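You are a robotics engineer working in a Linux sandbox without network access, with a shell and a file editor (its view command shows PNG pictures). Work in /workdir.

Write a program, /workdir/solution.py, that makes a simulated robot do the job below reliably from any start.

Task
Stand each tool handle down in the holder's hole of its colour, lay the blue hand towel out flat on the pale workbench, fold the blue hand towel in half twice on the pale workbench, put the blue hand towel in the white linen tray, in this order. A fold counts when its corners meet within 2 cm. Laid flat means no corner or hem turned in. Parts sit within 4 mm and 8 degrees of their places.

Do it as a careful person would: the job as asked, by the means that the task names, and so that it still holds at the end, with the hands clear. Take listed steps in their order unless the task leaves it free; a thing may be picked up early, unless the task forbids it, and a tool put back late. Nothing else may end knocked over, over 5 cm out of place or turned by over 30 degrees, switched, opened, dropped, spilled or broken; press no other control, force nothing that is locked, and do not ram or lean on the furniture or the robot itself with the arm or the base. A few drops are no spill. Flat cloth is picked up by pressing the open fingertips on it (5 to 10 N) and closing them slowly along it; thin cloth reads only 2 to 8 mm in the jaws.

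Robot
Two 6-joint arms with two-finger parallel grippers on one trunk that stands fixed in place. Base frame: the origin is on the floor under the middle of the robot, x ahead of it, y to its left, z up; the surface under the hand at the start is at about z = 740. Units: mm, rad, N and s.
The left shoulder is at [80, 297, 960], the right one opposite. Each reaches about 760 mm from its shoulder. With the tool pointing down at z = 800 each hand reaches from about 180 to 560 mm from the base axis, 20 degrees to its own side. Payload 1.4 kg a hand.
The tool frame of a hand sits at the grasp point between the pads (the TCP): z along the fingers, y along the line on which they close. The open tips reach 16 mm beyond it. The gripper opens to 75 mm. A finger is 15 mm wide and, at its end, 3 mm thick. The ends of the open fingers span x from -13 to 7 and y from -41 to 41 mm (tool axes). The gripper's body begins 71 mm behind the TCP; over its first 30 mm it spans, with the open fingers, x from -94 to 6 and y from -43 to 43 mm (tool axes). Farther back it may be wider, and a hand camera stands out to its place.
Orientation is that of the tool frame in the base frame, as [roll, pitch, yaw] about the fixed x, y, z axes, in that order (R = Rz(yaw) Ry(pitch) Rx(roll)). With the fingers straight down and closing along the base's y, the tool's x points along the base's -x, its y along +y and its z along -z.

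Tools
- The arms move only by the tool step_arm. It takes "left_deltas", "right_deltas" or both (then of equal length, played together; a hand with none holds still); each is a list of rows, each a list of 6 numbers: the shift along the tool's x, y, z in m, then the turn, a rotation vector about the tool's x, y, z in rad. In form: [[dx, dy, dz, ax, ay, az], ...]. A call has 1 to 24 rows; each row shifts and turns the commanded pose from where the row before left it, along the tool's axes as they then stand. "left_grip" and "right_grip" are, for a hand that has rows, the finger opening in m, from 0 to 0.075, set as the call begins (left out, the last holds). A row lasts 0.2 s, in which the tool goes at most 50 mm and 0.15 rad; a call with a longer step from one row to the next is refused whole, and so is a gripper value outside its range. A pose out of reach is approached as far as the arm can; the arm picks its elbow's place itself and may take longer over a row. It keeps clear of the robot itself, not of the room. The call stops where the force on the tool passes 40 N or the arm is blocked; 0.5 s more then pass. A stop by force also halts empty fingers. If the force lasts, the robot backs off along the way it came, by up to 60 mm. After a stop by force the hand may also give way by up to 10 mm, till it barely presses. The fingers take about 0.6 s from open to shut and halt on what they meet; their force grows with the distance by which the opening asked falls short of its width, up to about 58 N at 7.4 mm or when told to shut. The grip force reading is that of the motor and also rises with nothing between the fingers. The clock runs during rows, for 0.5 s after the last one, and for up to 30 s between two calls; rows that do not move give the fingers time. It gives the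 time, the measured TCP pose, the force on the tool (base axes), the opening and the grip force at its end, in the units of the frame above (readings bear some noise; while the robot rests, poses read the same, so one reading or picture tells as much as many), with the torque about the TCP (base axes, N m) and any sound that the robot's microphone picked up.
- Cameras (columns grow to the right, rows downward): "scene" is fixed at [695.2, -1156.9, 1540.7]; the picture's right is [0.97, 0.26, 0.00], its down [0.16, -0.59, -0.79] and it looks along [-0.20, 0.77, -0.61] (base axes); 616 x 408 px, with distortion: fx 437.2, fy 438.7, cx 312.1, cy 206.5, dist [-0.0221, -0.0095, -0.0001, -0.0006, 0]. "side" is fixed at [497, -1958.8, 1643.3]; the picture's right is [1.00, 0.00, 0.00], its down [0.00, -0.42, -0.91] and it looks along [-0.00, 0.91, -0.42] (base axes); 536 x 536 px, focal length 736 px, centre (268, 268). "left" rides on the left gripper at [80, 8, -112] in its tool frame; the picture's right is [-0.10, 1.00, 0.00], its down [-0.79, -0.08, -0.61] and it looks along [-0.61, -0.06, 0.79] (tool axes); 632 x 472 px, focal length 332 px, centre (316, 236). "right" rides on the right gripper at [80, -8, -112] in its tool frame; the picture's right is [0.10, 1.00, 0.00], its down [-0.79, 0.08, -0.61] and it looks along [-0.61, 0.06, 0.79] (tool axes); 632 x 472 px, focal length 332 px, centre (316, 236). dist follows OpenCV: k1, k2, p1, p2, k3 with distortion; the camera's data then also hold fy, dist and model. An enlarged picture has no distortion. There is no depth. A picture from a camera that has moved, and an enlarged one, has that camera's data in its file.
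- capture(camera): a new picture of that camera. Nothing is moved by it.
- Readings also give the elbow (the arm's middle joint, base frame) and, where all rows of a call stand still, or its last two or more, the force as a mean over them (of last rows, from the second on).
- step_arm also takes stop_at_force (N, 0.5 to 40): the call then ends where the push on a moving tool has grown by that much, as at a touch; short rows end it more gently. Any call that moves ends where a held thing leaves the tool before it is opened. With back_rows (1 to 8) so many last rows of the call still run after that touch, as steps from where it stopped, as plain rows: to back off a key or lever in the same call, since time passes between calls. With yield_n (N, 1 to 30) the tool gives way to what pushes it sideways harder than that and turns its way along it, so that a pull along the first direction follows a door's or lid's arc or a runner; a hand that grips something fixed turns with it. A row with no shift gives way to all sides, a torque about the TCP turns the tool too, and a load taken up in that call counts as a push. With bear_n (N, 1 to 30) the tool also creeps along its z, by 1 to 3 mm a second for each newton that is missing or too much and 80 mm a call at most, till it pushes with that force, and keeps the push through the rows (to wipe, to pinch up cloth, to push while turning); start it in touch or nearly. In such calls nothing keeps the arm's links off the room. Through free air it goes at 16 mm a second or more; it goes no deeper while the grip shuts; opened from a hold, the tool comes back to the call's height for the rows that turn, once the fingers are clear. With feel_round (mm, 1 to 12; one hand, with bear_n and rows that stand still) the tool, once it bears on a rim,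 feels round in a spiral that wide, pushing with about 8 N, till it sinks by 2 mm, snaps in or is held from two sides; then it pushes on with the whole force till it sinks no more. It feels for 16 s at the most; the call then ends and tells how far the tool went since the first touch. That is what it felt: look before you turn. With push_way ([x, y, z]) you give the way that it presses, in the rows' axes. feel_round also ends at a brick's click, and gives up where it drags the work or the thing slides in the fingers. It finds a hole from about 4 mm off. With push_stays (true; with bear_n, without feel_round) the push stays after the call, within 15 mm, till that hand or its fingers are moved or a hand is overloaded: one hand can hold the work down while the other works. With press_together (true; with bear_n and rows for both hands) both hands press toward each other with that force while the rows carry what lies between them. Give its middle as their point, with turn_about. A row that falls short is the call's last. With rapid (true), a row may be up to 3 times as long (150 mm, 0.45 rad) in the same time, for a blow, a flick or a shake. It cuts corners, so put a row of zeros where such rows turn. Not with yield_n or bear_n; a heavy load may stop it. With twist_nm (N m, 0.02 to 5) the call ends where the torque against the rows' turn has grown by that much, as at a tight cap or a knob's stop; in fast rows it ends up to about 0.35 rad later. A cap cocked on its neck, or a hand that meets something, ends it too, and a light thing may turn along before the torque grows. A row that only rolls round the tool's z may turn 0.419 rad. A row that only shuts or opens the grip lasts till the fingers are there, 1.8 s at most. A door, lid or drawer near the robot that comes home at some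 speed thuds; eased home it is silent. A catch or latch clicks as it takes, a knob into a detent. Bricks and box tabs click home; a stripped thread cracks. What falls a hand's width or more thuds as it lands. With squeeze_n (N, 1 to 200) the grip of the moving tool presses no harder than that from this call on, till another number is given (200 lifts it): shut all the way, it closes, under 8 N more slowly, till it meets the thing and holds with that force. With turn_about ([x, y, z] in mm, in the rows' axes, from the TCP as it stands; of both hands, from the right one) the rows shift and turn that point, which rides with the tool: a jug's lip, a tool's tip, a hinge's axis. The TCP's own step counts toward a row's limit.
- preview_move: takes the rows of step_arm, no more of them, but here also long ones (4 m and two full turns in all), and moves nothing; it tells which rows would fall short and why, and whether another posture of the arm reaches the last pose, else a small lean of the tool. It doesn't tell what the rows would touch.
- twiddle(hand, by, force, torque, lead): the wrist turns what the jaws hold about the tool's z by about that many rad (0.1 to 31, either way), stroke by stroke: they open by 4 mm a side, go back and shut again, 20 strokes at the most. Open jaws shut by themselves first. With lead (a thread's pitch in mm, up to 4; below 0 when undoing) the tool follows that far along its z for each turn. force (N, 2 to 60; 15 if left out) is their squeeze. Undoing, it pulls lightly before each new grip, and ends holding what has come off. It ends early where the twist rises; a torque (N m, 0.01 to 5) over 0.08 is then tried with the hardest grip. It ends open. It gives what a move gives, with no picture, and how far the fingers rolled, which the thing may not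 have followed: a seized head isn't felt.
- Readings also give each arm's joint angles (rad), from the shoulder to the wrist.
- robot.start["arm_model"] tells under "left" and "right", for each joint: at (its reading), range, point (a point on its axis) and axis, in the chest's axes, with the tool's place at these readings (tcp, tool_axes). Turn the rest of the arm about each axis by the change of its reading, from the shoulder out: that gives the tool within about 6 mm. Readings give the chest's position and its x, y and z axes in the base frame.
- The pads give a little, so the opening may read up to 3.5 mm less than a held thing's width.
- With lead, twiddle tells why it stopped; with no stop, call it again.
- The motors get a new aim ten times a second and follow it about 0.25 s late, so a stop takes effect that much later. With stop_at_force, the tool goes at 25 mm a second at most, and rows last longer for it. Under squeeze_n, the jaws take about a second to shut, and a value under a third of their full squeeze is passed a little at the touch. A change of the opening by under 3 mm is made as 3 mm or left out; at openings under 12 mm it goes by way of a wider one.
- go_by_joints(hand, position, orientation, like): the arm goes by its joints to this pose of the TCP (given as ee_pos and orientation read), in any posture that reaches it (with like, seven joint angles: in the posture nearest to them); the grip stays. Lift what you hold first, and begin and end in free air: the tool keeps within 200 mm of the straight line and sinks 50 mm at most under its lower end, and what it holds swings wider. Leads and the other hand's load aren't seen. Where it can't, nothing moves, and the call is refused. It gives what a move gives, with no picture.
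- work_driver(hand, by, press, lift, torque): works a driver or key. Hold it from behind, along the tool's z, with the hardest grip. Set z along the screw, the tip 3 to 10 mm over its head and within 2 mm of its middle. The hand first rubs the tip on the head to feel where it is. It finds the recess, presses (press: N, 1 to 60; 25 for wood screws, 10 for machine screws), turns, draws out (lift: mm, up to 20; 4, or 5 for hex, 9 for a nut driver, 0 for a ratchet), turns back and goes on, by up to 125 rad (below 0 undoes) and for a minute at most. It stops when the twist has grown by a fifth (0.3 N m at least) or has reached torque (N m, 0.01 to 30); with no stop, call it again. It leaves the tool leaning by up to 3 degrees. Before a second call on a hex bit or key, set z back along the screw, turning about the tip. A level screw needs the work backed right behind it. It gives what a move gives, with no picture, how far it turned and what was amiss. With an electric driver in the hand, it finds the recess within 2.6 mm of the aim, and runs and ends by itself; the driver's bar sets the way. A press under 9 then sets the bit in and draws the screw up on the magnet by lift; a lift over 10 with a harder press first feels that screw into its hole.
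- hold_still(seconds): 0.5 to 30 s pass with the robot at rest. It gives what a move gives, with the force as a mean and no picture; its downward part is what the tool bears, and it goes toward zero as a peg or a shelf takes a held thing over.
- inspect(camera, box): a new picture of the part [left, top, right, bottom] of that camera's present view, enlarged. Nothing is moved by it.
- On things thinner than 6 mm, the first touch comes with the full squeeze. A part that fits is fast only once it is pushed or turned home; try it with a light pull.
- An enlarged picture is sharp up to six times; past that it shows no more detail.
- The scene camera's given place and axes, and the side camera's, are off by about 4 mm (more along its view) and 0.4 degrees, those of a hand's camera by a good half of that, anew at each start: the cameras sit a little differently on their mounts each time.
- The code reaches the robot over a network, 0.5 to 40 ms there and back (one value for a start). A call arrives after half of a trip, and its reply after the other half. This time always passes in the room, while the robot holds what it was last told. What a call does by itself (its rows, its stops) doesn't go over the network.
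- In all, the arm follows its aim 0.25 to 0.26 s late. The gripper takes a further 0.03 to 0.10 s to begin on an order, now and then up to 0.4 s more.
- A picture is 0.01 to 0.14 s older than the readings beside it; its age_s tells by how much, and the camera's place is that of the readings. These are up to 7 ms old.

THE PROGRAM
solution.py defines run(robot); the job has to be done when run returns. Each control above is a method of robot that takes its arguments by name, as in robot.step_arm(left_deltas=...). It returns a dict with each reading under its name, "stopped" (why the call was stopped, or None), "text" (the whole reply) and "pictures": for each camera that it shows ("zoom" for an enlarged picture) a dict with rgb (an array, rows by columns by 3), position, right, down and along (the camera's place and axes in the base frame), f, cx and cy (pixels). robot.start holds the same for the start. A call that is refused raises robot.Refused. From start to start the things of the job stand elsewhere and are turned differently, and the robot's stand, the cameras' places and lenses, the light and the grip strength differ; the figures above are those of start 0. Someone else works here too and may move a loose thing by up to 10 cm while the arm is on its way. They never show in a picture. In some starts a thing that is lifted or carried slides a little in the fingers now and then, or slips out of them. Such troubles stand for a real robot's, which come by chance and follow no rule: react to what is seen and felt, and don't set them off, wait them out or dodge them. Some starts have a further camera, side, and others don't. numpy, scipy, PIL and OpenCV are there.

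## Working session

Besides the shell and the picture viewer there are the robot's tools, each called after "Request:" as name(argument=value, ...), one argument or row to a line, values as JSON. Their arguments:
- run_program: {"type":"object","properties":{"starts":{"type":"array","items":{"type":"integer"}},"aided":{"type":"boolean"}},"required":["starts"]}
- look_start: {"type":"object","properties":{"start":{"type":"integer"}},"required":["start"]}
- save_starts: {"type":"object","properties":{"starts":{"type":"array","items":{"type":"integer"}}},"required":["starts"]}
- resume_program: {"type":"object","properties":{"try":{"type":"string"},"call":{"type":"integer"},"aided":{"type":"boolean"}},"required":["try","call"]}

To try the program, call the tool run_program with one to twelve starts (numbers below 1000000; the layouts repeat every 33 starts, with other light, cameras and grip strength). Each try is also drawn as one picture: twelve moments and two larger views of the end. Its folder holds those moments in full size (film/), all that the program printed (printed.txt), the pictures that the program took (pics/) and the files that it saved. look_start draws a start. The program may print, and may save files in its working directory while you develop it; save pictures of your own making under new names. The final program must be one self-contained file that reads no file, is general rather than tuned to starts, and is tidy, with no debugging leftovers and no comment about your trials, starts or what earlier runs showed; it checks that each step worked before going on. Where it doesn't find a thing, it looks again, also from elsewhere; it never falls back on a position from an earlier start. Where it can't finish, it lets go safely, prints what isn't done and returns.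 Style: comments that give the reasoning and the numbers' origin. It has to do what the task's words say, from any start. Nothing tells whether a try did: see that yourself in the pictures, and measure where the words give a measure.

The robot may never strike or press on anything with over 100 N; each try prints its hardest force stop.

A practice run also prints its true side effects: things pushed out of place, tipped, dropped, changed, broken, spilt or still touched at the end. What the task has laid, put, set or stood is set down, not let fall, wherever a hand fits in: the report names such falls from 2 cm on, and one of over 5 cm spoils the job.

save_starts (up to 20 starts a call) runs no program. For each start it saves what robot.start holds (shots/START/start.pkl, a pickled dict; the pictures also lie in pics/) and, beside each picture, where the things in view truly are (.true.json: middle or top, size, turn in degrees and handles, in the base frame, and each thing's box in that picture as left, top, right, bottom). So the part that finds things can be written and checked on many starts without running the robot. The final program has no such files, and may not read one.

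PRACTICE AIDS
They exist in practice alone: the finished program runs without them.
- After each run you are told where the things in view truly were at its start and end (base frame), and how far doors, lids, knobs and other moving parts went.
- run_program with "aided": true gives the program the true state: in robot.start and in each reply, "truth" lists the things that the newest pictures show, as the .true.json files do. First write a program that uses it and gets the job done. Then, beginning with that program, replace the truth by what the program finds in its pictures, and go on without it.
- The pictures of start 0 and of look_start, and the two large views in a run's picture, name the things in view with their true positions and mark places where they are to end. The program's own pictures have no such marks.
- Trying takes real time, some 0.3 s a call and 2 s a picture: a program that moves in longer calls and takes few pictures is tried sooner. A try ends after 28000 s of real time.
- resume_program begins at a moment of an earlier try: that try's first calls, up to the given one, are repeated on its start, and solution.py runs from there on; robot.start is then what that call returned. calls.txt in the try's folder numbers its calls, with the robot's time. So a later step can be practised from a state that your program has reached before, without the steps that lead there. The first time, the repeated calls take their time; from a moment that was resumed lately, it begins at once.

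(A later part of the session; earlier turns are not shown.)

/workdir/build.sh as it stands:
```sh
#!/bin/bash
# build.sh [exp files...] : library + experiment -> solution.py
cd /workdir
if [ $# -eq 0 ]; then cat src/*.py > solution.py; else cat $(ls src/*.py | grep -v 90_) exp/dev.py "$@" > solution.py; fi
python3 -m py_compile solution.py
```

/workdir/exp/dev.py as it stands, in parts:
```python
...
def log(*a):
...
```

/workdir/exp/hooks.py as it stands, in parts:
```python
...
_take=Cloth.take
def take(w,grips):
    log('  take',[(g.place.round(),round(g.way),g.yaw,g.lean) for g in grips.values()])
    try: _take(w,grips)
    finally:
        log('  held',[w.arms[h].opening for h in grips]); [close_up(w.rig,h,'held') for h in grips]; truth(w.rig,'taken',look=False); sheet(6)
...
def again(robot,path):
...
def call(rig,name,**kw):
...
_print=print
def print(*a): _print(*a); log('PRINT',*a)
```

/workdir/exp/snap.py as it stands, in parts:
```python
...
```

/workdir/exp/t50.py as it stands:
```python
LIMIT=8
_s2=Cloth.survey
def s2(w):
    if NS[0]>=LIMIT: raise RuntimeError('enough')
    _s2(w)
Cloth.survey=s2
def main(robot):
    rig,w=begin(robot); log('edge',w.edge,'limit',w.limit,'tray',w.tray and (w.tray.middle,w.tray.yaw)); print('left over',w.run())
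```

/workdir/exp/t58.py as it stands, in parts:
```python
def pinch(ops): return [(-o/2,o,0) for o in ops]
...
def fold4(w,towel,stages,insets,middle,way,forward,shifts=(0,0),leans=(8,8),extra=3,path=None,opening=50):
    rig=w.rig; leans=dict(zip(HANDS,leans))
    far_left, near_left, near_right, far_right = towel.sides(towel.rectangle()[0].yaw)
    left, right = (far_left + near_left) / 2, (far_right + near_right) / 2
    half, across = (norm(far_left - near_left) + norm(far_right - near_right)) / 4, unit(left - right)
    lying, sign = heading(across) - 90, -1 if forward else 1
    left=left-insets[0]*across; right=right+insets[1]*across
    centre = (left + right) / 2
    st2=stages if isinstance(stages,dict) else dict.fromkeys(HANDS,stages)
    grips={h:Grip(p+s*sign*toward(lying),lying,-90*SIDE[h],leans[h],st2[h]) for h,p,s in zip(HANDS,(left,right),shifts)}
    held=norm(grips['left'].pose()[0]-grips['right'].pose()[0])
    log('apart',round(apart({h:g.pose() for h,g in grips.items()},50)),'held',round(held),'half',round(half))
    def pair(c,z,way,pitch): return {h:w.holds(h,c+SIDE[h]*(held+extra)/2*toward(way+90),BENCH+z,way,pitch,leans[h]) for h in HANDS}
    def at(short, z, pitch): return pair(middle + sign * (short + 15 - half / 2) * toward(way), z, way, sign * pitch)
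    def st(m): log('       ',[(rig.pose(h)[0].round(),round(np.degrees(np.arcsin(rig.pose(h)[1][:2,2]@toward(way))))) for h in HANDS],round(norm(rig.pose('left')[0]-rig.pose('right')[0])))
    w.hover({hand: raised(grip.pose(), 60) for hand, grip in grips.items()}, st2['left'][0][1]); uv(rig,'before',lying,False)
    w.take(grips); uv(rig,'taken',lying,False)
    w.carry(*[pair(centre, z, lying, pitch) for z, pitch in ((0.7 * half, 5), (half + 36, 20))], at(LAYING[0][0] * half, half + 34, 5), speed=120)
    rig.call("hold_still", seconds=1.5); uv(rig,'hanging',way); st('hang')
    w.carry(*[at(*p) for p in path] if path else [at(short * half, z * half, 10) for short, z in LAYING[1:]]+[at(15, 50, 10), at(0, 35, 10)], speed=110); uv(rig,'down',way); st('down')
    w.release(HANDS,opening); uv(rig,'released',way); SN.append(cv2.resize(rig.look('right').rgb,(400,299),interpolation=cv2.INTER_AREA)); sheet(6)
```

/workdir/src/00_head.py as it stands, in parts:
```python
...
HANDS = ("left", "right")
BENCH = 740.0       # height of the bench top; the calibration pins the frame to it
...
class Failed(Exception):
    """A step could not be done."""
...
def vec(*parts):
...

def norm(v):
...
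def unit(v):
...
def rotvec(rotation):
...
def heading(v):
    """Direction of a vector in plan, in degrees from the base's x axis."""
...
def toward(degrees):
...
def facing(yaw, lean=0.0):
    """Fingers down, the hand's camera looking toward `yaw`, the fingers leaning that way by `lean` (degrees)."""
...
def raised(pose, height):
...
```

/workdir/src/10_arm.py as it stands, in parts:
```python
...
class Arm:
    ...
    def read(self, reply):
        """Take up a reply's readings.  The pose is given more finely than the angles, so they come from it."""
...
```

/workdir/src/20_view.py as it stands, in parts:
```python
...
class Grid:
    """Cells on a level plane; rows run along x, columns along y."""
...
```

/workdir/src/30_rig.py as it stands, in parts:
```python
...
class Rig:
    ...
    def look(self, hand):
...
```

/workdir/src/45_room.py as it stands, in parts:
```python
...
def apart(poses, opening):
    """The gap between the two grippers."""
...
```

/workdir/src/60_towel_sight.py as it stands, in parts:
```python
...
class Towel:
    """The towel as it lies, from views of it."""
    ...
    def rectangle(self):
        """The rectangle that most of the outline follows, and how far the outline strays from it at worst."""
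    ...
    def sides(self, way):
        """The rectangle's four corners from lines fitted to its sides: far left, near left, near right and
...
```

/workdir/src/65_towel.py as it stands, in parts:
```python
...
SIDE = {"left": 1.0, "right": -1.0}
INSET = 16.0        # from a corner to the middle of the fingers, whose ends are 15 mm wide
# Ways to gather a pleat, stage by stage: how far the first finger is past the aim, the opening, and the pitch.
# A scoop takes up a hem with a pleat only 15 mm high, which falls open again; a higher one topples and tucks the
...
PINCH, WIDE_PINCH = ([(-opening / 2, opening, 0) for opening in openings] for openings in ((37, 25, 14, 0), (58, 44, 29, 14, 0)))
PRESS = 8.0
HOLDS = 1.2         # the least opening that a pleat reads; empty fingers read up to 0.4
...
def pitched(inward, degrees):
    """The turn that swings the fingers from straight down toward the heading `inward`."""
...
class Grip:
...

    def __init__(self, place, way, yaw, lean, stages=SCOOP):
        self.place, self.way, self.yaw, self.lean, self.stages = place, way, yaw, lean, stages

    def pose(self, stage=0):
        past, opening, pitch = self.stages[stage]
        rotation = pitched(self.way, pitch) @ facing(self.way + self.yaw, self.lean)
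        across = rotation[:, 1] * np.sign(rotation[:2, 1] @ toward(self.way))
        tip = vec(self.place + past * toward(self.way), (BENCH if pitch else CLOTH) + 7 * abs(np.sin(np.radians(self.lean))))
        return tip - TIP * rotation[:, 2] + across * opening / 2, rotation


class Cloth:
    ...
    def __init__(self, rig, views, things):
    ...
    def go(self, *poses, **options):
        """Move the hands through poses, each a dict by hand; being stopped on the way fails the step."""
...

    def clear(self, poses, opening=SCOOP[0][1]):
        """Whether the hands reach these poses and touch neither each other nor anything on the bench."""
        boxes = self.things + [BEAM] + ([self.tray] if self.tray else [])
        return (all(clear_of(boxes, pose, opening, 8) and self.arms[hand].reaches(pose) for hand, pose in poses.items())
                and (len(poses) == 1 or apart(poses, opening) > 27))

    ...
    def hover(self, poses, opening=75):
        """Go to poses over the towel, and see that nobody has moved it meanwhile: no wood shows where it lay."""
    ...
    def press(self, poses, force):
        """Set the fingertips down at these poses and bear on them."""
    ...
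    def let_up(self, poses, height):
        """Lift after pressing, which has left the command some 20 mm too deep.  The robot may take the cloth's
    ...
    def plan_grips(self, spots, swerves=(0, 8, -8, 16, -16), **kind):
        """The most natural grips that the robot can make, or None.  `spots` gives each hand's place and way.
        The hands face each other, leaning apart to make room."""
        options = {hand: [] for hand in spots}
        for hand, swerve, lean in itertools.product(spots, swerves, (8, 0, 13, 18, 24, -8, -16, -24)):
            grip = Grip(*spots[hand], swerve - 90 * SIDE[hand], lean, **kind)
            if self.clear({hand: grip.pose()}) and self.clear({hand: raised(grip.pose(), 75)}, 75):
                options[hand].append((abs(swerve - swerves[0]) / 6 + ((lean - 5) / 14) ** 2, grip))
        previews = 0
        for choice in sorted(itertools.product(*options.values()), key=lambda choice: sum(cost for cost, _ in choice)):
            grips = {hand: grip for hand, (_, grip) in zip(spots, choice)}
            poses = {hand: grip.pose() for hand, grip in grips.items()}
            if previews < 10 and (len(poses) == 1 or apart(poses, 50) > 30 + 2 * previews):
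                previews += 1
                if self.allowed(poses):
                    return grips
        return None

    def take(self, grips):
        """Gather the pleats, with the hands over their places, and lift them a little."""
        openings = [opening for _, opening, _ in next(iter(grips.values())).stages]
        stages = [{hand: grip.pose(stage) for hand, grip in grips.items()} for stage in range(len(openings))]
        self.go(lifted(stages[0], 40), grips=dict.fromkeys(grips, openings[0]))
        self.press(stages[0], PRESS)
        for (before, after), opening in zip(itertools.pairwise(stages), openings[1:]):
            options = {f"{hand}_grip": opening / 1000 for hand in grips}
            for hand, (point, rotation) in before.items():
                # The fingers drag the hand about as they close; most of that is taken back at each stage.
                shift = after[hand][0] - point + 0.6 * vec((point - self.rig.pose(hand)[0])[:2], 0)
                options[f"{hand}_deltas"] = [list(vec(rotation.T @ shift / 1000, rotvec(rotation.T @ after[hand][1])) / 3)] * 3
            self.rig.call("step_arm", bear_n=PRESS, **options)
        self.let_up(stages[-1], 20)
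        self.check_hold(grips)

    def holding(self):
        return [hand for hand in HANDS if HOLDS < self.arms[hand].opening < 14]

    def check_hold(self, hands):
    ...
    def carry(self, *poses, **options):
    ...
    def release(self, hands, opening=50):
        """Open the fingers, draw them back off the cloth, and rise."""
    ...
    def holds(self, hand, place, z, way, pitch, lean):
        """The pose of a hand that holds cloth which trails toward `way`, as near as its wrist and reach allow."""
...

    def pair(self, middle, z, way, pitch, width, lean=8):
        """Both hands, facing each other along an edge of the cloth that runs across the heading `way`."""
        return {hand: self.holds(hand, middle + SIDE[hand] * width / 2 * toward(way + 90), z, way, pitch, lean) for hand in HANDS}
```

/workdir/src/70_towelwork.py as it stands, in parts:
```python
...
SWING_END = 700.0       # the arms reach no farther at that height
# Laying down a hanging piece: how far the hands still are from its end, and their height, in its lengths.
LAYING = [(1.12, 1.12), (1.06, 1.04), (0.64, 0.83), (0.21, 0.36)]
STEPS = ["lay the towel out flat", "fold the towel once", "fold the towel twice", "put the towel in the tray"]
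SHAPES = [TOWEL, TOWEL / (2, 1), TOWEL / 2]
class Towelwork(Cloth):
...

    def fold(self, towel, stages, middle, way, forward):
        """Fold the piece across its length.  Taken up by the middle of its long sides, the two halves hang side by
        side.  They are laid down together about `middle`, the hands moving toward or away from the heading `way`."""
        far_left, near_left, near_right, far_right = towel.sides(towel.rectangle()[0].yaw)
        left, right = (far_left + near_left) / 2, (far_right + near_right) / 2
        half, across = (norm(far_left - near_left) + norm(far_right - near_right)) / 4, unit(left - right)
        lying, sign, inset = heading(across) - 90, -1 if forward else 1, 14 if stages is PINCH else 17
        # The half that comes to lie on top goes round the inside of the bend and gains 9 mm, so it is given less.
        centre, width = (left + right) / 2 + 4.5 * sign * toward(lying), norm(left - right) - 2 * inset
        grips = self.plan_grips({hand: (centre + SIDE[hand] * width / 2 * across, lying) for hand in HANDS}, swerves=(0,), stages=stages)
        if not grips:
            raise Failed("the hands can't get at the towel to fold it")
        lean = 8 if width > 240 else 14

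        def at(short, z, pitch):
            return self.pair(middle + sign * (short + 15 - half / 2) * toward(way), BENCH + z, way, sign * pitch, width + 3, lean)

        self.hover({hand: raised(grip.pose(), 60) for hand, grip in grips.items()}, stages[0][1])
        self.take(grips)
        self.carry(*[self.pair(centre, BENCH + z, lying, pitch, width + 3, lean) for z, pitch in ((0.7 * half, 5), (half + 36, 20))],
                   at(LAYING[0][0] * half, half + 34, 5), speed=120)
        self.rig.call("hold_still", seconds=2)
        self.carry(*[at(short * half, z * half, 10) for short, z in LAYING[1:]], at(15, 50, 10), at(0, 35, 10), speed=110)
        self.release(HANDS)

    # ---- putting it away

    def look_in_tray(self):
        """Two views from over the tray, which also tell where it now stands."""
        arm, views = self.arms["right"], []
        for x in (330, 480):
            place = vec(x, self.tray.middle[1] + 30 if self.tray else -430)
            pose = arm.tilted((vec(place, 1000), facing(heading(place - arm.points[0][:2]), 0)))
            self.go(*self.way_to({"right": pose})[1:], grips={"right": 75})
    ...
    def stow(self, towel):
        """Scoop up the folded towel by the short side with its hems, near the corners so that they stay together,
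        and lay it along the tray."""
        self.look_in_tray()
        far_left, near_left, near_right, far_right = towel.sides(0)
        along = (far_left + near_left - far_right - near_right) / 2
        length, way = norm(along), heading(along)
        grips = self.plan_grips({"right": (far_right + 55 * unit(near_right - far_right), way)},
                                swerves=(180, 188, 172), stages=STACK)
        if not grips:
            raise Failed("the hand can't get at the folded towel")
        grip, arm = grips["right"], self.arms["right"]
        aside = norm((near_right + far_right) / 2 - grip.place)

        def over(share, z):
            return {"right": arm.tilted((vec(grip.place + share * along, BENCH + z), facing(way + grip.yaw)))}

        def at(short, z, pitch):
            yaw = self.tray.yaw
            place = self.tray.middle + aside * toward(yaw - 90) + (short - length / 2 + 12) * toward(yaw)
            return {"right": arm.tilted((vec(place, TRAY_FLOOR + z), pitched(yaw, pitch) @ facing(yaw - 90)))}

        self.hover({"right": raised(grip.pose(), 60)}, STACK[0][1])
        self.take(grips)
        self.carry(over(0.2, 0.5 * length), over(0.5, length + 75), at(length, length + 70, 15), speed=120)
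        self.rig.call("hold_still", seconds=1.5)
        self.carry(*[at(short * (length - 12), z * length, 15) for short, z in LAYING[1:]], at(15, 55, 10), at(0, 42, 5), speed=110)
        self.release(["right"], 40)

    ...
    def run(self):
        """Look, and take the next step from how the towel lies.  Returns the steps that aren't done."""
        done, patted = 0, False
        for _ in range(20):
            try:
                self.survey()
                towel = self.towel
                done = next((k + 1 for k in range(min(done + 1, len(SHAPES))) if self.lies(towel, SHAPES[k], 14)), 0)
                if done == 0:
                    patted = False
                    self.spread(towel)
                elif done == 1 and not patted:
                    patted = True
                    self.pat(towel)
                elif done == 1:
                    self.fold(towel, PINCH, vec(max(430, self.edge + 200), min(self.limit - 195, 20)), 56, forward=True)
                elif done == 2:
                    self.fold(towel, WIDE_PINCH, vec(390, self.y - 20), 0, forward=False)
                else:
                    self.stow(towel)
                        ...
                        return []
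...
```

View /tmp/m.png

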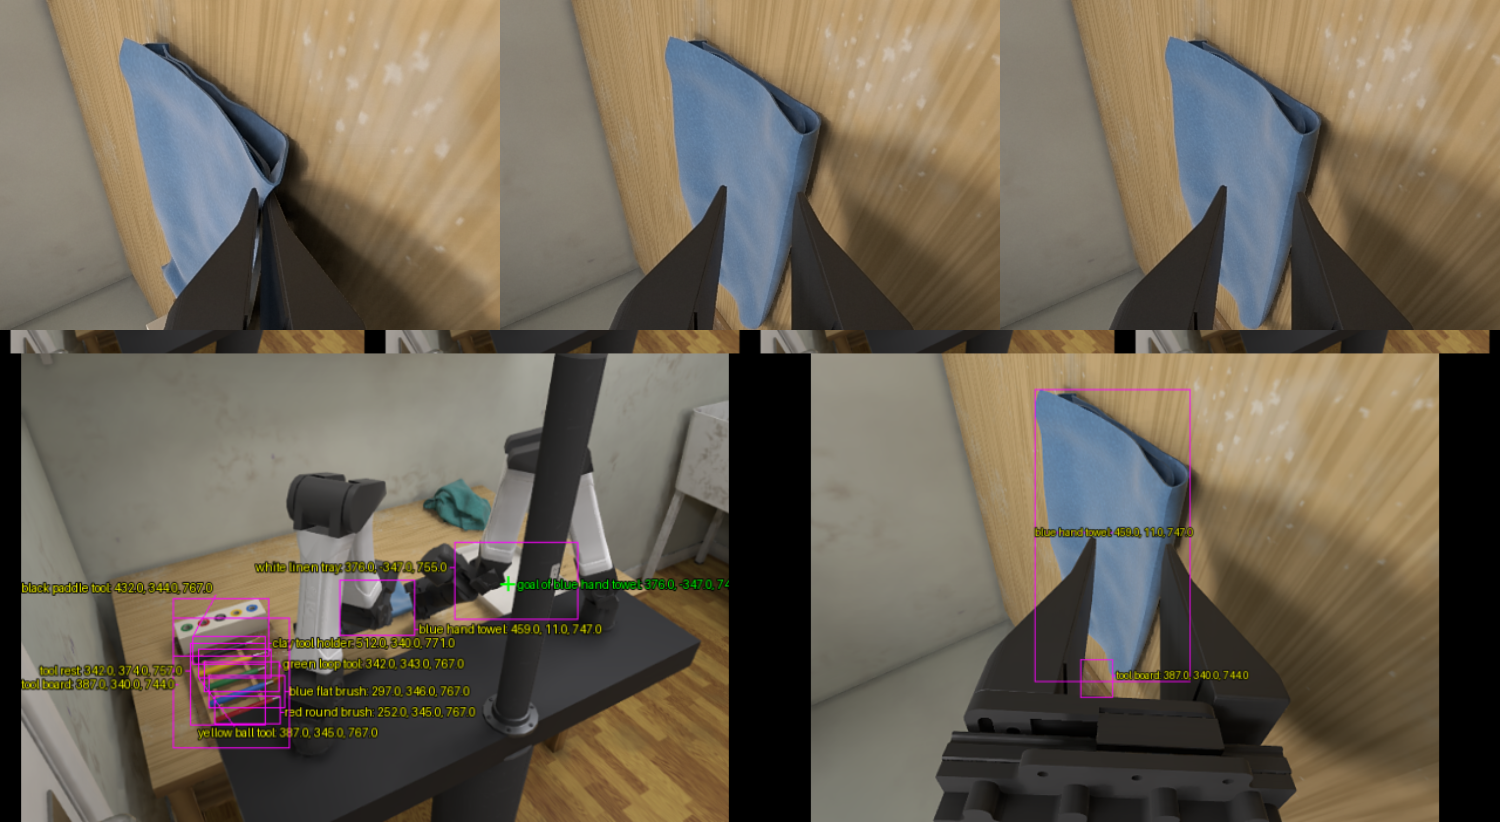

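```bash
cd /workdir && cat > exp/t63.py <<'Q'
FINE=pinch((43,37,31,25,19,13,0))
STEEP=[(215,175,25),(205,150,28),(160,136,35),(95,100,45),(35,55,55),(0,30,55)]
def main(robot):
    rig,w=again(robot,'094_start337/cp_06')
    fold4(w,w.towel,FINE,(17,22),vec(435,w.y-20),0,False,leans=(12,10),path=STEEP,opening=30)
Q
python3 - <<'Q'
p='/workdir/exp/t58.py'; s=open(p).read()
s=s.replace("at(LAYING[0][0] * half, half + 34, 5), speed=120)","at(*path[0]) if path else at(LAYING[0][0] * half, half + 34, 5), speed=120)").replace("for p in path] if","for p in path[1:]] if")
open(p,'w').write(s)
Q
./build.sh exp/snap.py exp/hooks.py exp/t58.py exp/t63.py
```

```text
(no output)
```

Request:
resume_program(
  try="094_start337",
  call=175,
  aided=true,
)

```text
start 337: the program ran to its end; ended at 260 s after 31 calls; force stops 0; side effects: none; picture: runs/111_start337/film.png
truly, at the start (base frame, mm): clay tool holder middle [512.0, 340.0, 771.0], turned -90.0 degrees; red round brush middle [252.0, 345.0, 767.0], turned 135.0 degrees; blue flat brush middle [297.0, 346.0, 767.0], turned 135.0 degrees; green loop tool middle [342.0, 343.0, 767.0], turned 134.0 degrees; yellow ball tool middle [387.0, 345.0, 767.0], turned 139.0 degrees; black paddle tool middle [432.0, 344.0, 767.0], turned 137.0 degrees; blue hand towel middle [371.0, -58.0, 757.0], its own corners [[438.0, -35.0, 741.0], [466.0, -121.0, 789.0], [339.0, -173.0, 741.0], [176.0, 19.0, 734.0]], 35% lying open; pale workbench top [532.0, -50.0, 740.0], turned -90.0 degrees; kit tray top [376.0, -347.0, 744.0], turned -90.0 degrees; tool rest middle [342.0, 374.0, 757.0], turned -90.0 degrees; tool board middle [387.0, 340.0, 744.0], turned -90.0 degrees; white linen tray middle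 [376.0, -347.0, 755.0], turned -90.0 degrees
truly, at the end (base frame, mm): clay tool holder middle [512.0, 340.0, 771.0], turned -90.0 degrees; red round brush middle [252.0, 345.0, 767.0], turned 135.0 degrees; blue flat brush middle [297.0, 346.0, 767.0], turned 135.0 degrees; green loop tool middle [342.0, 343.0, 767.0], turned 134.0 degrees; yellow ball tool middle [387.0, 345.0, 767.0], turned 139.0 degrees; black paddle tool middle [432.0, 344.0, 767.0], turned 137.0 degrees; blue hand towel middle [451.0, 15.0, 745.0], its own corners [[520.0, -98.0, 742.0], [521.0, -94.0, 744.0], [517.0, -102.0, 742.0], [510.0, -104.0, 741.0]], 27% lying open; pale workbench top [532.0, -50.0, 740.0], turned -90.0 degrees; kit tray top [376.0, -347.0, 744.0], turned -90.0 degrees; tool board middle [387.0, 340.0, 744.0], turned -90.0 degrees; tool rest middle [342.0, 374.0, 757.0], turned -90.0 degrees; white linen tray middle [376.0, -347.0, 755.0], turned -90.0 degrees
```

```bash
cd /workdir && ./v2.sh
```

```text
apart 31 held 199 half 147
   179 before uvz [[210, -162, 743], [504, -165, 741], [508, -152, 741], [210, -153, 741]] 3-0 [0, 9, -2] 2-1 [3, 12, 0] top 763.0 spread 298
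  take [(array([502., 105.]), -34, -90.0, 12), (array([394., -54.]), -34, 90.0, 10)]
  held [3.5, 2.9]
   196 taken [[275, 2, 743], [496, -133, 741], [492, -143, 741], [272, -5, 742]] open 0.45 top 781.0 pairs 8 11 spread 261
   196 taken uvz [[227, -156, 743], [485, -167, 741], [488, -157, 741], [228, -148, 742]] 3-0 [1, 7, -1] 2-1 [2, 11, 0] top 781.0 spread 261
   199 hanging uvz [[585, 97, 756], [591, 92, 759], [591, 100, 761], [587, 100, 758]] 3-0 [2, 3, 2] 2-1 [0, 8, 2] top 902.0 spread 9
        [(array([588., 120., 898.]), 23), (array([585., -83., 905.]), 23)] 203
   202 down uvz [[520, 98, 742], [521, 94, 744], [517, 102, 742], [510, 104, 741]] 3-0 [-10, 6, -1] 2-1 [-4, 8, -2] top 767.0 spread 15
        [(array([375., 120., 763.]), 52), (array([374., -81., 768.]), 53)] 201
   205 released uvz [[520, 98, 742], [521, 94, 744], [517, 102, 742], [510, 104, 741]] 3-0 [-10, 6, -1] 2-1 [-4, 8, -2] top 766.0 spread 15
```

```bash
cd /workdir && python3 - <<'Q'
p='src/65_towel.py'; s=open(p).read()
old=s[s.index("# Ways to gather a pleat"):s.index("PRESS = 8.0")]
new='''# Ways to gather a pleat as the fingers close: the opening, how far the first finger is past the aim, and the pitch.
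# A scoop takes up a hem with a pleat only 15 mm high, which falls open again; a higher one topples and tucks the
# hem in.  One finger starts on the bench beside the hem, the other on the cloth, and they meet half way.
SCOOP = [(37, -4, 2.5), (0, 14.5, 3.5)]
# For the four layers of the folded towel the pitch grows, so that the first finger stays on the bench.
STACK = [(58, -7, 8), (43, 6, 11), (29, 18, 16), (18, 27, 24), (0, 38, 24)]
# In a pinch both fingers are on the cloth.  To reach between the pads, a second layer needs a higher pleat.
PINCH, WIDE_PINCH = ([(span, -span / 2, 0), (0, 0, 0)] for span in (37, 43))
'''
s=s.replace(old,new)
old=s[s.index("    def __init__(self, place, way, yaw, lean, stages=SCOOP):"):s.index("        rotation = pitched(self.way, pitch) @ facing(self.way + self.yaw, self.lean)")]
new='''    def __init__(self, place, way, yaw, lean, stages=SCOOP):
        self.place, self.way, self.yaw, self.lean = place, way, yaw, lean
        self.span, self.stages = stages[0][0], np.array(stages[::-1]).T

    def pose(self, opening=None):
        opening = self.span if opening is None else opening
        past, pitch = (np.interp(opening, self.stages[0], column) for column in self.stages[1:])
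'''
s=s.replace(old,new)
s=s.replace("def clear(self, poses, opening=SCOOP[0][1]):","def clear(self, poses, opening=50):")
s=s.replace("apart(poses, 50) > 30 + 2 * previews","apart(poses, 50) > 36 + 2 * previews")
old=s[s.index("    def take(self, grips):"):s.index("    def holding(self):")]
new='''    def work_fingers(self, grips, openings):
        """Press the fingertips on the cloth and take them through these openings."""
        stages = [{hand: grip.pose(opening) for hand, grip in grips.items()} for opening in openings]
        self.press(stages[0], PRESS)
        for (before, after), opening in zip(itertools.pairwise(stages), openings[1:]):
            options = {f"{hand}_grip": opening / 1000 for hand in grips}
            for hand, (point, rotation) in before.items():
                # The fingers drag the hand about as they close; most of that is taken back at each stage.
                shift = after[hand][0] - point + 0.6 * vec((point - self.rig.pose(hand)[0])[:2], 0)
                options[f"{hand}_deltas"] = [list(vec(rotation.T @ shift / 1000, rotvec(rotation.T @ after[hand][1])) / 3)] * 3
            self.rig.call("step_arm", bear_n=PRESS, **options)
        self.let_up(stages[-1], 20)

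    def take(self, grips, check=lambda: None):
        """Gather the pleats, with the hands over their places, and lift them a little.  The fingers close by 6 mm at
        a time: in longer jerks a lower layer is left behind.  A bad hold is smoothed out again."""
        span = next(iter(grips.values())).span
        self.go({hand: raised(grip.pose(), 40) for hand, grip in grips.items()}, grips=dict.fromkeys(grips, span))
        self.work_fingers(grips, [*range(span, 12, -6), 0])
        try:
            self.check_hold(grips)
            check()
        except Failed:
            self.work_fingers(grips, [0, span / 2, span])
            raise

'''
s=s.replace(old,new)
old=s[s.index("    def pair(self"):]
new='''    def pair(self, middle, z, way, pitch, width, leans=(8, 8)):
        """Both hands, facing each other along an edge of the cloth that runs across the heading `way`."""
        return {hand: self.holds(hand, middle + SIDE[hand] * width / 2 * toward(way + 90), z, way, pitch, lean)
                for hand, lean in zip(HANDS, leans)}
'''
s=s.replace(old,new)
open(p,'w').write(s)

p='src/70_towelwork.py'; s=open(p).read()
old=s[s.index("# Laying down a hanging piece"):s.index("STEPS = [")]
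new='''# Laying down a hanging piece: how far the hands still are from its end, their height, and their pitch toward it.
# They go along faster than they sink, or the lower edge digs in and turns under.  The half that comes to lie on top
# goes round the inside of the bend and gains some millimetres, the fewer the more the fingers point along the cloth.
FIRST_FOLD = [(264, 270, 5), (250, 245, 10), (151, 196, 10), (50, 85, 10), (15, 50, 10), (0, 35, 10)]
SECOND_FOLD = [(215, 175, 25), (205, 150, 28), (160, 136, 35), (95, 100, 45), (35, 55, 55), (0, 30, 55)]
INTO_TRAY = [(245, 305, 15), (238, 245, 15), (150, 200, 15), (50, 90, 15), (15, 55, 10), (0, 42, 5)]
'''
s=s.replace(old,new)
old=s[s.index("    def fold(self"):s.index("    # ---- putting it away")]
new='''    def lopsided(self, hand, way):
        """How much farther the held piece reaches from the fingers toward the heading `way` than away from it."""
        view, point = self.rig.look(hand), self.rig.pose(hand)[0][:2]
        offsets = Towel([view], Grid(point - 220, point + 220, 1.0)).rim - point
        along = offsets[np.abs(SIDE[hand] * offsets @ toward(way + 90) + 15) < 15] @ toward(way)
        return along.max() + along.min()

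    def fold(self, towel, stages, insets, middle, way, sign, laying):
        """Fold the piece across its length.  Taken up by the middle of its long sides, the two halves hang side by
        side.  They are laid down together about `middle`, trailing toward the heading `way` or (sign -1) from it."""
        far_left, near_left, near_right, far_right = towel.sides(towel.rectangle()[0].yaw)
        left, right = (far_left + near_left) / 2, (far_right + near_right) / 2
        half, across = (norm(far_left - near_left) + norm(far_right - near_right)) / 4, unit(left - right)
        left, right, lying = left - insets[0] * across, right + insets[1] * across, heading(across) - 90
        grips = self.plan_grips({"left": (left, lying), "right": (right, lying)}, swerves=(0,), stages=stages)
        if not grips:
            raise Failed("the hands can't get at the towel to fold it")
        held = norm(grips["left"].pose()[0] - grips["right"].pose()[0]) + 3, [grip.lean for grip in grips.values()]
        path = [self.pair(middle + sign * (short + 15 - half / 2) * toward(way), BENCH + z, way, sign * pitch, *held)
                for short, z, pitch in laying]

        def check():
            if stages is WIDE_PINCH:
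                self.go({hand: raised(grip.pose(0), 40) for hand, grip in grips.items()}, speed=90)
                print("lopsided", [round(self.lopsided(hand, lying)) for hand in HANDS])

        self.hover({hand: raised(grip.pose(), 60) for hand, grip in grips.items()}, stages[0][0])
        self.take(grips, check)
        self.carry(*[self.pair((left + right) / 2, BENCH + z, lying, pitch, *held) for z, pitch in ((0.7 * half, 5), (half + 36, 20))],
                   path[0], speed=120)
        self.rig.call("hold_still", seconds=2)
        self.carry(*path[1:], speed=110)
        self.release(HANDS, 30 if stages is WIDE_PINCH else 50)

'''
s=s.replace(old,new)
s=s.replace("60)}, STACK[0][1])","60)}, STACK[0][0])")
s=s.replace("over(0.5, length + 75), at(length, length + 70, 15), speed=120)","over(0.5, length + 75), at(*INTO_TRAY[0]), speed=120)")
s=s.replace("self.carry(*[at(short * (length - 12), z * length, 15) for short, z in LAYING[1:]], at(15, 55, 10), at(0, 42, 5), speed=110)","self.carry(*[at(*step) for step in INTO_TRAY[1:]], speed=110)")
s=s.replace("self.fold(towel, PINCH, vec(max(430, self.edge + 200), min(self.limit - 195, 20)), 56, forward=True)","self.fold(towel, PINCH, (14, 14), vec(max(430, self.edge + 200), min(self.limit - 195, 20)), 56, -1, FIRST_FOLD)")
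s=s.replace("self.fold(towel, WIDE_PINCH, vec(390, self.y - 20), 0, forward=False)","self.fold(towel, WIDE_PINCH, (18, 23), vec(435, self.y - 20), 0, 1, SECOND_FOLD)")
open(p,'w').write(s)
p='exp/hooks.py'; s=open(p).read()
s=s.replace("def take(w,grips):","def take(w,grips,*a):").replace("_take(w,grips)","_take(w,grips,*a)")
s=s.replace("def print(*a): _print(*a); log('PRINT',*a)","def print(*a): log('PRINT',*a)")
open(p,'w').write(s)
Q
sed -i 's/^LIMIT=8/LIMIT=8/' exp/t50.py; ./build.sh exp/snap.py exp/hooks.py exp/t50.py; python3 - <<'Q'
import json,glob
for k in range(33):
    t=json.load(open(sorted(glob.glob(f'/workdir/shots/{k}/**/*scene*.true.json',recursive=True))[0]))
    t=t if isinstance(t,list) else t.get('things',t)
    d={x['name']:x for x in t}
    g=lambda n:(d[n].get('middle') or d[n].get('centre') or d[n].get('top'))[:2] if n in d else None
    print(k,g('clay tool holder'),g('white linen tray'),end=' | ')
Q
```

```text
0 [562.0, 240.0] None | 1 [512.0, 290.0] None | 2 [512.0, 240.0] None | 3 [512.0, 290.0] None | 4 [512.0, 290.0] None | 5 [512.0, 290.0] [422.0, -388.0] | 6 [512.0, 290.0] None | 7 [512.0, 340.0] None | 8 [512.0, 240.0] None | 9 [562.0, 240.0] None | 10 [512.0, 290.0] None | 11 [512.0, 340.0] None | 12 [512.0, 290.0] None | 13 [512.0, 290.0] None | 14 [512.0, 290.0] None | 15 [562.0, 240.0] None | 16 [512.0, 290.0] None | 17 [512.0, 290.0] None | 18 [512.0, 290.0] None | 19 [512.0, 290.0] None | 20 [562.0, 240.0] None | 21 [512.0, 290.0] None | 22 [512.0, 290.0] None | 23 [512.0, 290.0] None | 24 [512.0, 240.0] None | 25 [512.0, 290.0] None | 26 [562.0, 240.0] None | 27 [512.0, 290.0] None | 28 [512.0, 340.0] None | 29 [512.0, 290.0] None | 30 [512.0, 290.0] None | 31 [512.0, 290.0] None | 32 [512.0, 290.0] None | 
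```

Request:
run_program(
  starts=[399,404,405,407],
  aided=true,
)

```text
start 399: the program ran to its end; ended at 282 s after 224 calls; force stops 1, the hardest at 40 N; side effects: none; picture: runs/112_start399/film.png
truly, at the start (base frame, mm): clay tool holder middle [512.0, 290.0, 771.0], turned -90.0 degrees; red round brush middle [252.0, 295.0, 767.0], turned 135.0 degrees; blue flat brush middle [297.0, 296.0, 767.0], turned 135.0 degrees; green loop tool middle [342.0, 293.0, 767.0], turned 134.0 degrees; yellow ball tool middle [387.0, 295.0, 767.0], turned 139.0 degrees; black paddle tool middle [432.0, 294.0, 767.0], turned 137.0 degrees; blue hand towel middle [371.0, -109.0, 757.0], its own corners [[438.0, -85.0, 741.0], [466.0, -171.0, 789.0], [339.0, -223.0, 741.0], [176.0, -31.0, 734.0]], 35% lying open; pale workbench top [532.0, -100.0, 740.0], turned -90.0 degrees; kit tray top [418.0, -390.0, 744.0], turned -84.0 degrees; tool rest middle [342.0, 324.0, 757.0], turned -90.0 degrees; tool board middle [387.0, 290.0, 744.0], turned -90.0 degrees
truly, at the end (base frame, mm): clay tool holder middle [512.0, 290.0, 771.0], turned -90.0 degrees; red round brush middle [252.0, 295.0, 767.0], turned 135.0 degrees; blue flat brush middle [297.0, 296.0, 767.0], turned 135.0 degrees; green loop tool middle [342.0, 293.0, 767.0], turned 134.0 degrees; yellow ball tool middle [387.0, 295.0, 767.0], turned 139.0 degrees; black paddle tool middle [432.0, 294.0, 767.0], turned 137.0 degrees; blue hand towel middle [436.0, -369.0, 758.0], its own corners [[512.0, -432.0, 745.0], [312.0, -462.0, 745.0], [285.0, -464.0, 745.0], [439.0, -420.0, 745.0]], 27% lying open; pale workbench top [532.0, -100.0, 740.0], turned -90.0 degrees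; kit tray top [418.0, -390.0, 744.0], turned -84.0 degrees; tool rest middle [342.0, 324.0, 757.0], turned -90.0 degrees; tool board middle [387.0, 290.0, 744.0], turned -90.0 degrees; white linen tray middle [418.0, -390.0, 755.0], turned -84.0 degrees; teal t-shirt middle [734.0, -525.0, 770.0], its own corners (two of the hem, then the upper outer ends) [[701.0, -596.0, 741.0], [770.0, -543.0, 747.0], [817.0, -553.0, 741.0], [635.0, -560.0, 741.0]], the middle of its top edge [771.0, -437.0, 742.0], 17% lying open

start 404: the program ran to its end; ended at 319 s after 240 calls; force stops 0; side effects: none; picture: runs/112_start404/film.png
truly, at the start (base frame, mm): clay tool holder middle [512.0, 240.0, 771.0], turned -90.0 degrees; red round brush middle [252.0, 245.0, 767.0], turned 135.0 degrees; blue flat brush middle [297.0, 246.0, 767.0], turned 135.0 degrees; green loop tool middle [342.0, 243.0, 767.0], turned 134.0 degrees; yellow ball tool middle [387.0, 245.0, 767.0], turned 139.0 degrees; black paddle tool middle [432.0, 244.0, 767.0], turned 137.0 degrees; blue hand towel middle [371.0, -158.0, 757.0], its own corners [[438.0, -135.0, 741.0], [466.0, -221.0, 789.0], [339.0, -273.0, 741.0], [176.0, -81.0, 734.0]], 35% lying open; pale workbench top [532.0, -150.0, 740.0], turned -90.0 degrees; kit tray top [407.0, -575.0, 744.0], turned -104.0 degrees; tool rest middle [342.0, 274.0, 757.0], turned -90.0 degrees; tool board middle [387.0, 240.0, 744.0], turned -90.0 degrees
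truly, at the end (base frame, mm): clay tool holder middle [512.0, 240.0, 771.0], turned -90.0 degrees; red round brush middle [252.0, 245.0, 767.0], turned 135.0 degrees; blue flat brush middle [297.0, 246.0, 767.0], turned 135.0 degrees; green loop tool middle [342.0, 243.0, 767.0], turned 134.0 degrees; yellow ball tool middle [387.0, 245.0, 767.0], turned 139.0 degrees; black paddle tool middle [432.0, 244.0, 767.0], turned 137.0 degrees; blue hand towel middle [355.0, -4.0, 751.0], its own corners [[395.0, 20.0, 741.0], [474.0, 105.0, 741.0], [375.0, -183.0, 741.0], [381.0, -174.0, 745.0]], 34% lying open; pale workbench top [532.0, -150.0, 740.0], turned -90.0 degrees; kit tray top [407.0, -575.0, 744.0], turned -104.0 degrees; tool board middle [387.0, 240.0, 744.0], turned -90.0 degrees; tool rest middle [342.0, 274.0, 757.0], turned -90.0 degrees

start 405: the program ran to its end; ended at 319 s after 232 calls; force stops 0; side effects: none; picture: runs/112_start405/film.png
truly, at the start (base frame, mm): clay tool holder middle [562.0, 240.0, 771.0], turned -90.0 degrees; red round brush middle [302.0, 245.0, 767.0], turned 135.0 degrees; blue flat brush middle [347.0, 246.0, 767.0], turned 135.0 degrees; green loop tool middle [392.0, 243.0, 767.0], turned 134.0 degrees; yellow ball tool middle [437.0, 245.0, 767.0], turned 139.0 degrees; black paddle tool middle [482.0, 244.0, 767.0], turned 137.0 degrees; blue hand towel middle [421.0, -159.0, 757.0], its own corners [[488.0, -135.0, 741.0], [516.0, -221.0, 789.0], [389.0, -273.0, 741.0], [226.0, -81.0, 734.0]], 35% lying open; pale workbench top [582.0, -150.0, 740.0], turned -90.0 degrees; kit tray top [426.0, -484.0, 744.0], turned -83.0 degrees; tool rest middle [392.0, 274.0, 757.0],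 turned -90.0 degrees; tool board middle [437.0, 240.0, 744.0], turned -90.0 degrees
truly, at the end (base frame, mm): clay tool holder middle [562.0, 240.0, 771.0], turned -90.0 degrees; red round brush middle [302.0, 245.0, 767.0], turned 135.0 degrees; blue flat brush middle [347.0, 246.0, 767.0], turned 135.0 degrees; green loop tool middle [392.0, 243.0, 767.0], turned 134.0 degrees; yellow ball tool middle [437.0, 245.0, 767.0], turned 139.0 degrees; black paddle tool middle [482.0, 244.0, 767.0], turned 137.0 degrees; blue hand towel middle [449.0, -467.0, 757.0], its own corners [[510.0, -506.0, 761.0], [326.0, -566.0, 745.0], [316.0, -549.0, 745.0], [421.0, -508.0, 749.0]], 26% lying open; pale workbench top [582.0, -150.0, 740.0], turned -90.0 degrees; kit tray top [426.0, -484.0, 744.0], turned -83.0 degrees; tool rest middle [392.0, 274.0, 757.0], turned -90.0 degrees; tool board middle [437.0, 240.0, 744.0], turned -90.0 degrees; white linen tray middle [426.0, -484.0, 755.0], turned -83.0 degrees; teal t-shirt middle [782.0, -565.0, 770.0], its own corners (two of the hem, then the upper outer ends) [[846.0, -519.0, 741.0], [760.0, -532.0, 747.0], [725.0, -500.0, 741.0], [885.0, -584.0, 741.0]], the middle of its top edge [706.0, -623.0, 742.0], 17% lying open

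start 407: the program ran to its end; ended at 155 s after 153 calls; force stops 0; side effects: none; picture: runs/112_start407/film.png
truly, at the start (base frame, mm): clay tool holder middle [512.0, 340.0, 771.0], turned -90.0 degrees; red round brush middle [252.0, 345.0, 767.0], turned 135.0 degrees; blue flat brush middle [297.0, 346.0, 767.0], turned 135.0 degrees; green loop tool middle [342.0, 343.0, 767.0], turned 134.0 degrees; yellow ball tool middle [387.0, 345.0, 767.0], turned 139.0 degrees; black paddle tool middle [432.0, 344.0, 767.0], turned 137.0 degrees; blue hand towel middle [371.0, -58.0, 757.0], its own corners [[438.0, -35.0, 741.0], [466.0, -121.0, 789.0], [339.0, -173.0, 741.0], [176.0, 19.0, 734.0]], 35% lying open; pale workbench top [532.0, -50.0, 740.0], turned -90.0 degrees; kit tray top [385.0, -486.0, 744.0], turned -96.0 degrees; tool rest middle [342.0, 374.0, 757.0], turned -90.0 degrees; tool board middle [387.0, 340.0, 744.0], turned -90.0 degrees
truly, at the end (base frame, mm): clay tool holder middle [512.0, 340.0, 771.0], turned -90.0 degrees; red round brush middle [252.0, 345.0, 767.0], turned 135.0 degrees; blue flat brush middle [297.0, 346.0, 767.0], turned 135.0 degrees; green loop tool middle [342.0, 343.0, 767.0], turned 134.0 degrees; yellow ball tool middle [387.0, 345.0, 767.0], turned 139.0 degrees; black paddle tool middle [432.0, 344.0, 767.0], turned 137.0 degrees; blue hand towel middle [371.0, -58.0, 757.0], its own corners [[438.0, -35.0, 741.0], [466.0, -121.0, 789.0], [339.0, -173.0, 741.0], [176.0, 19.0, 734.0]], 35% lying open; pale workbench top [532.0, -50.0, 740.0], turned -90.0 degrees; kit tray top [385.0, -486.0, 744.0], turned -96.0 degrees; tool board middle [387.0, 340.0, 744.0], turned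 -90.0 degrees; tool rest middle [342.0, 374.0, 757.0], turned -90.0 degrees
```

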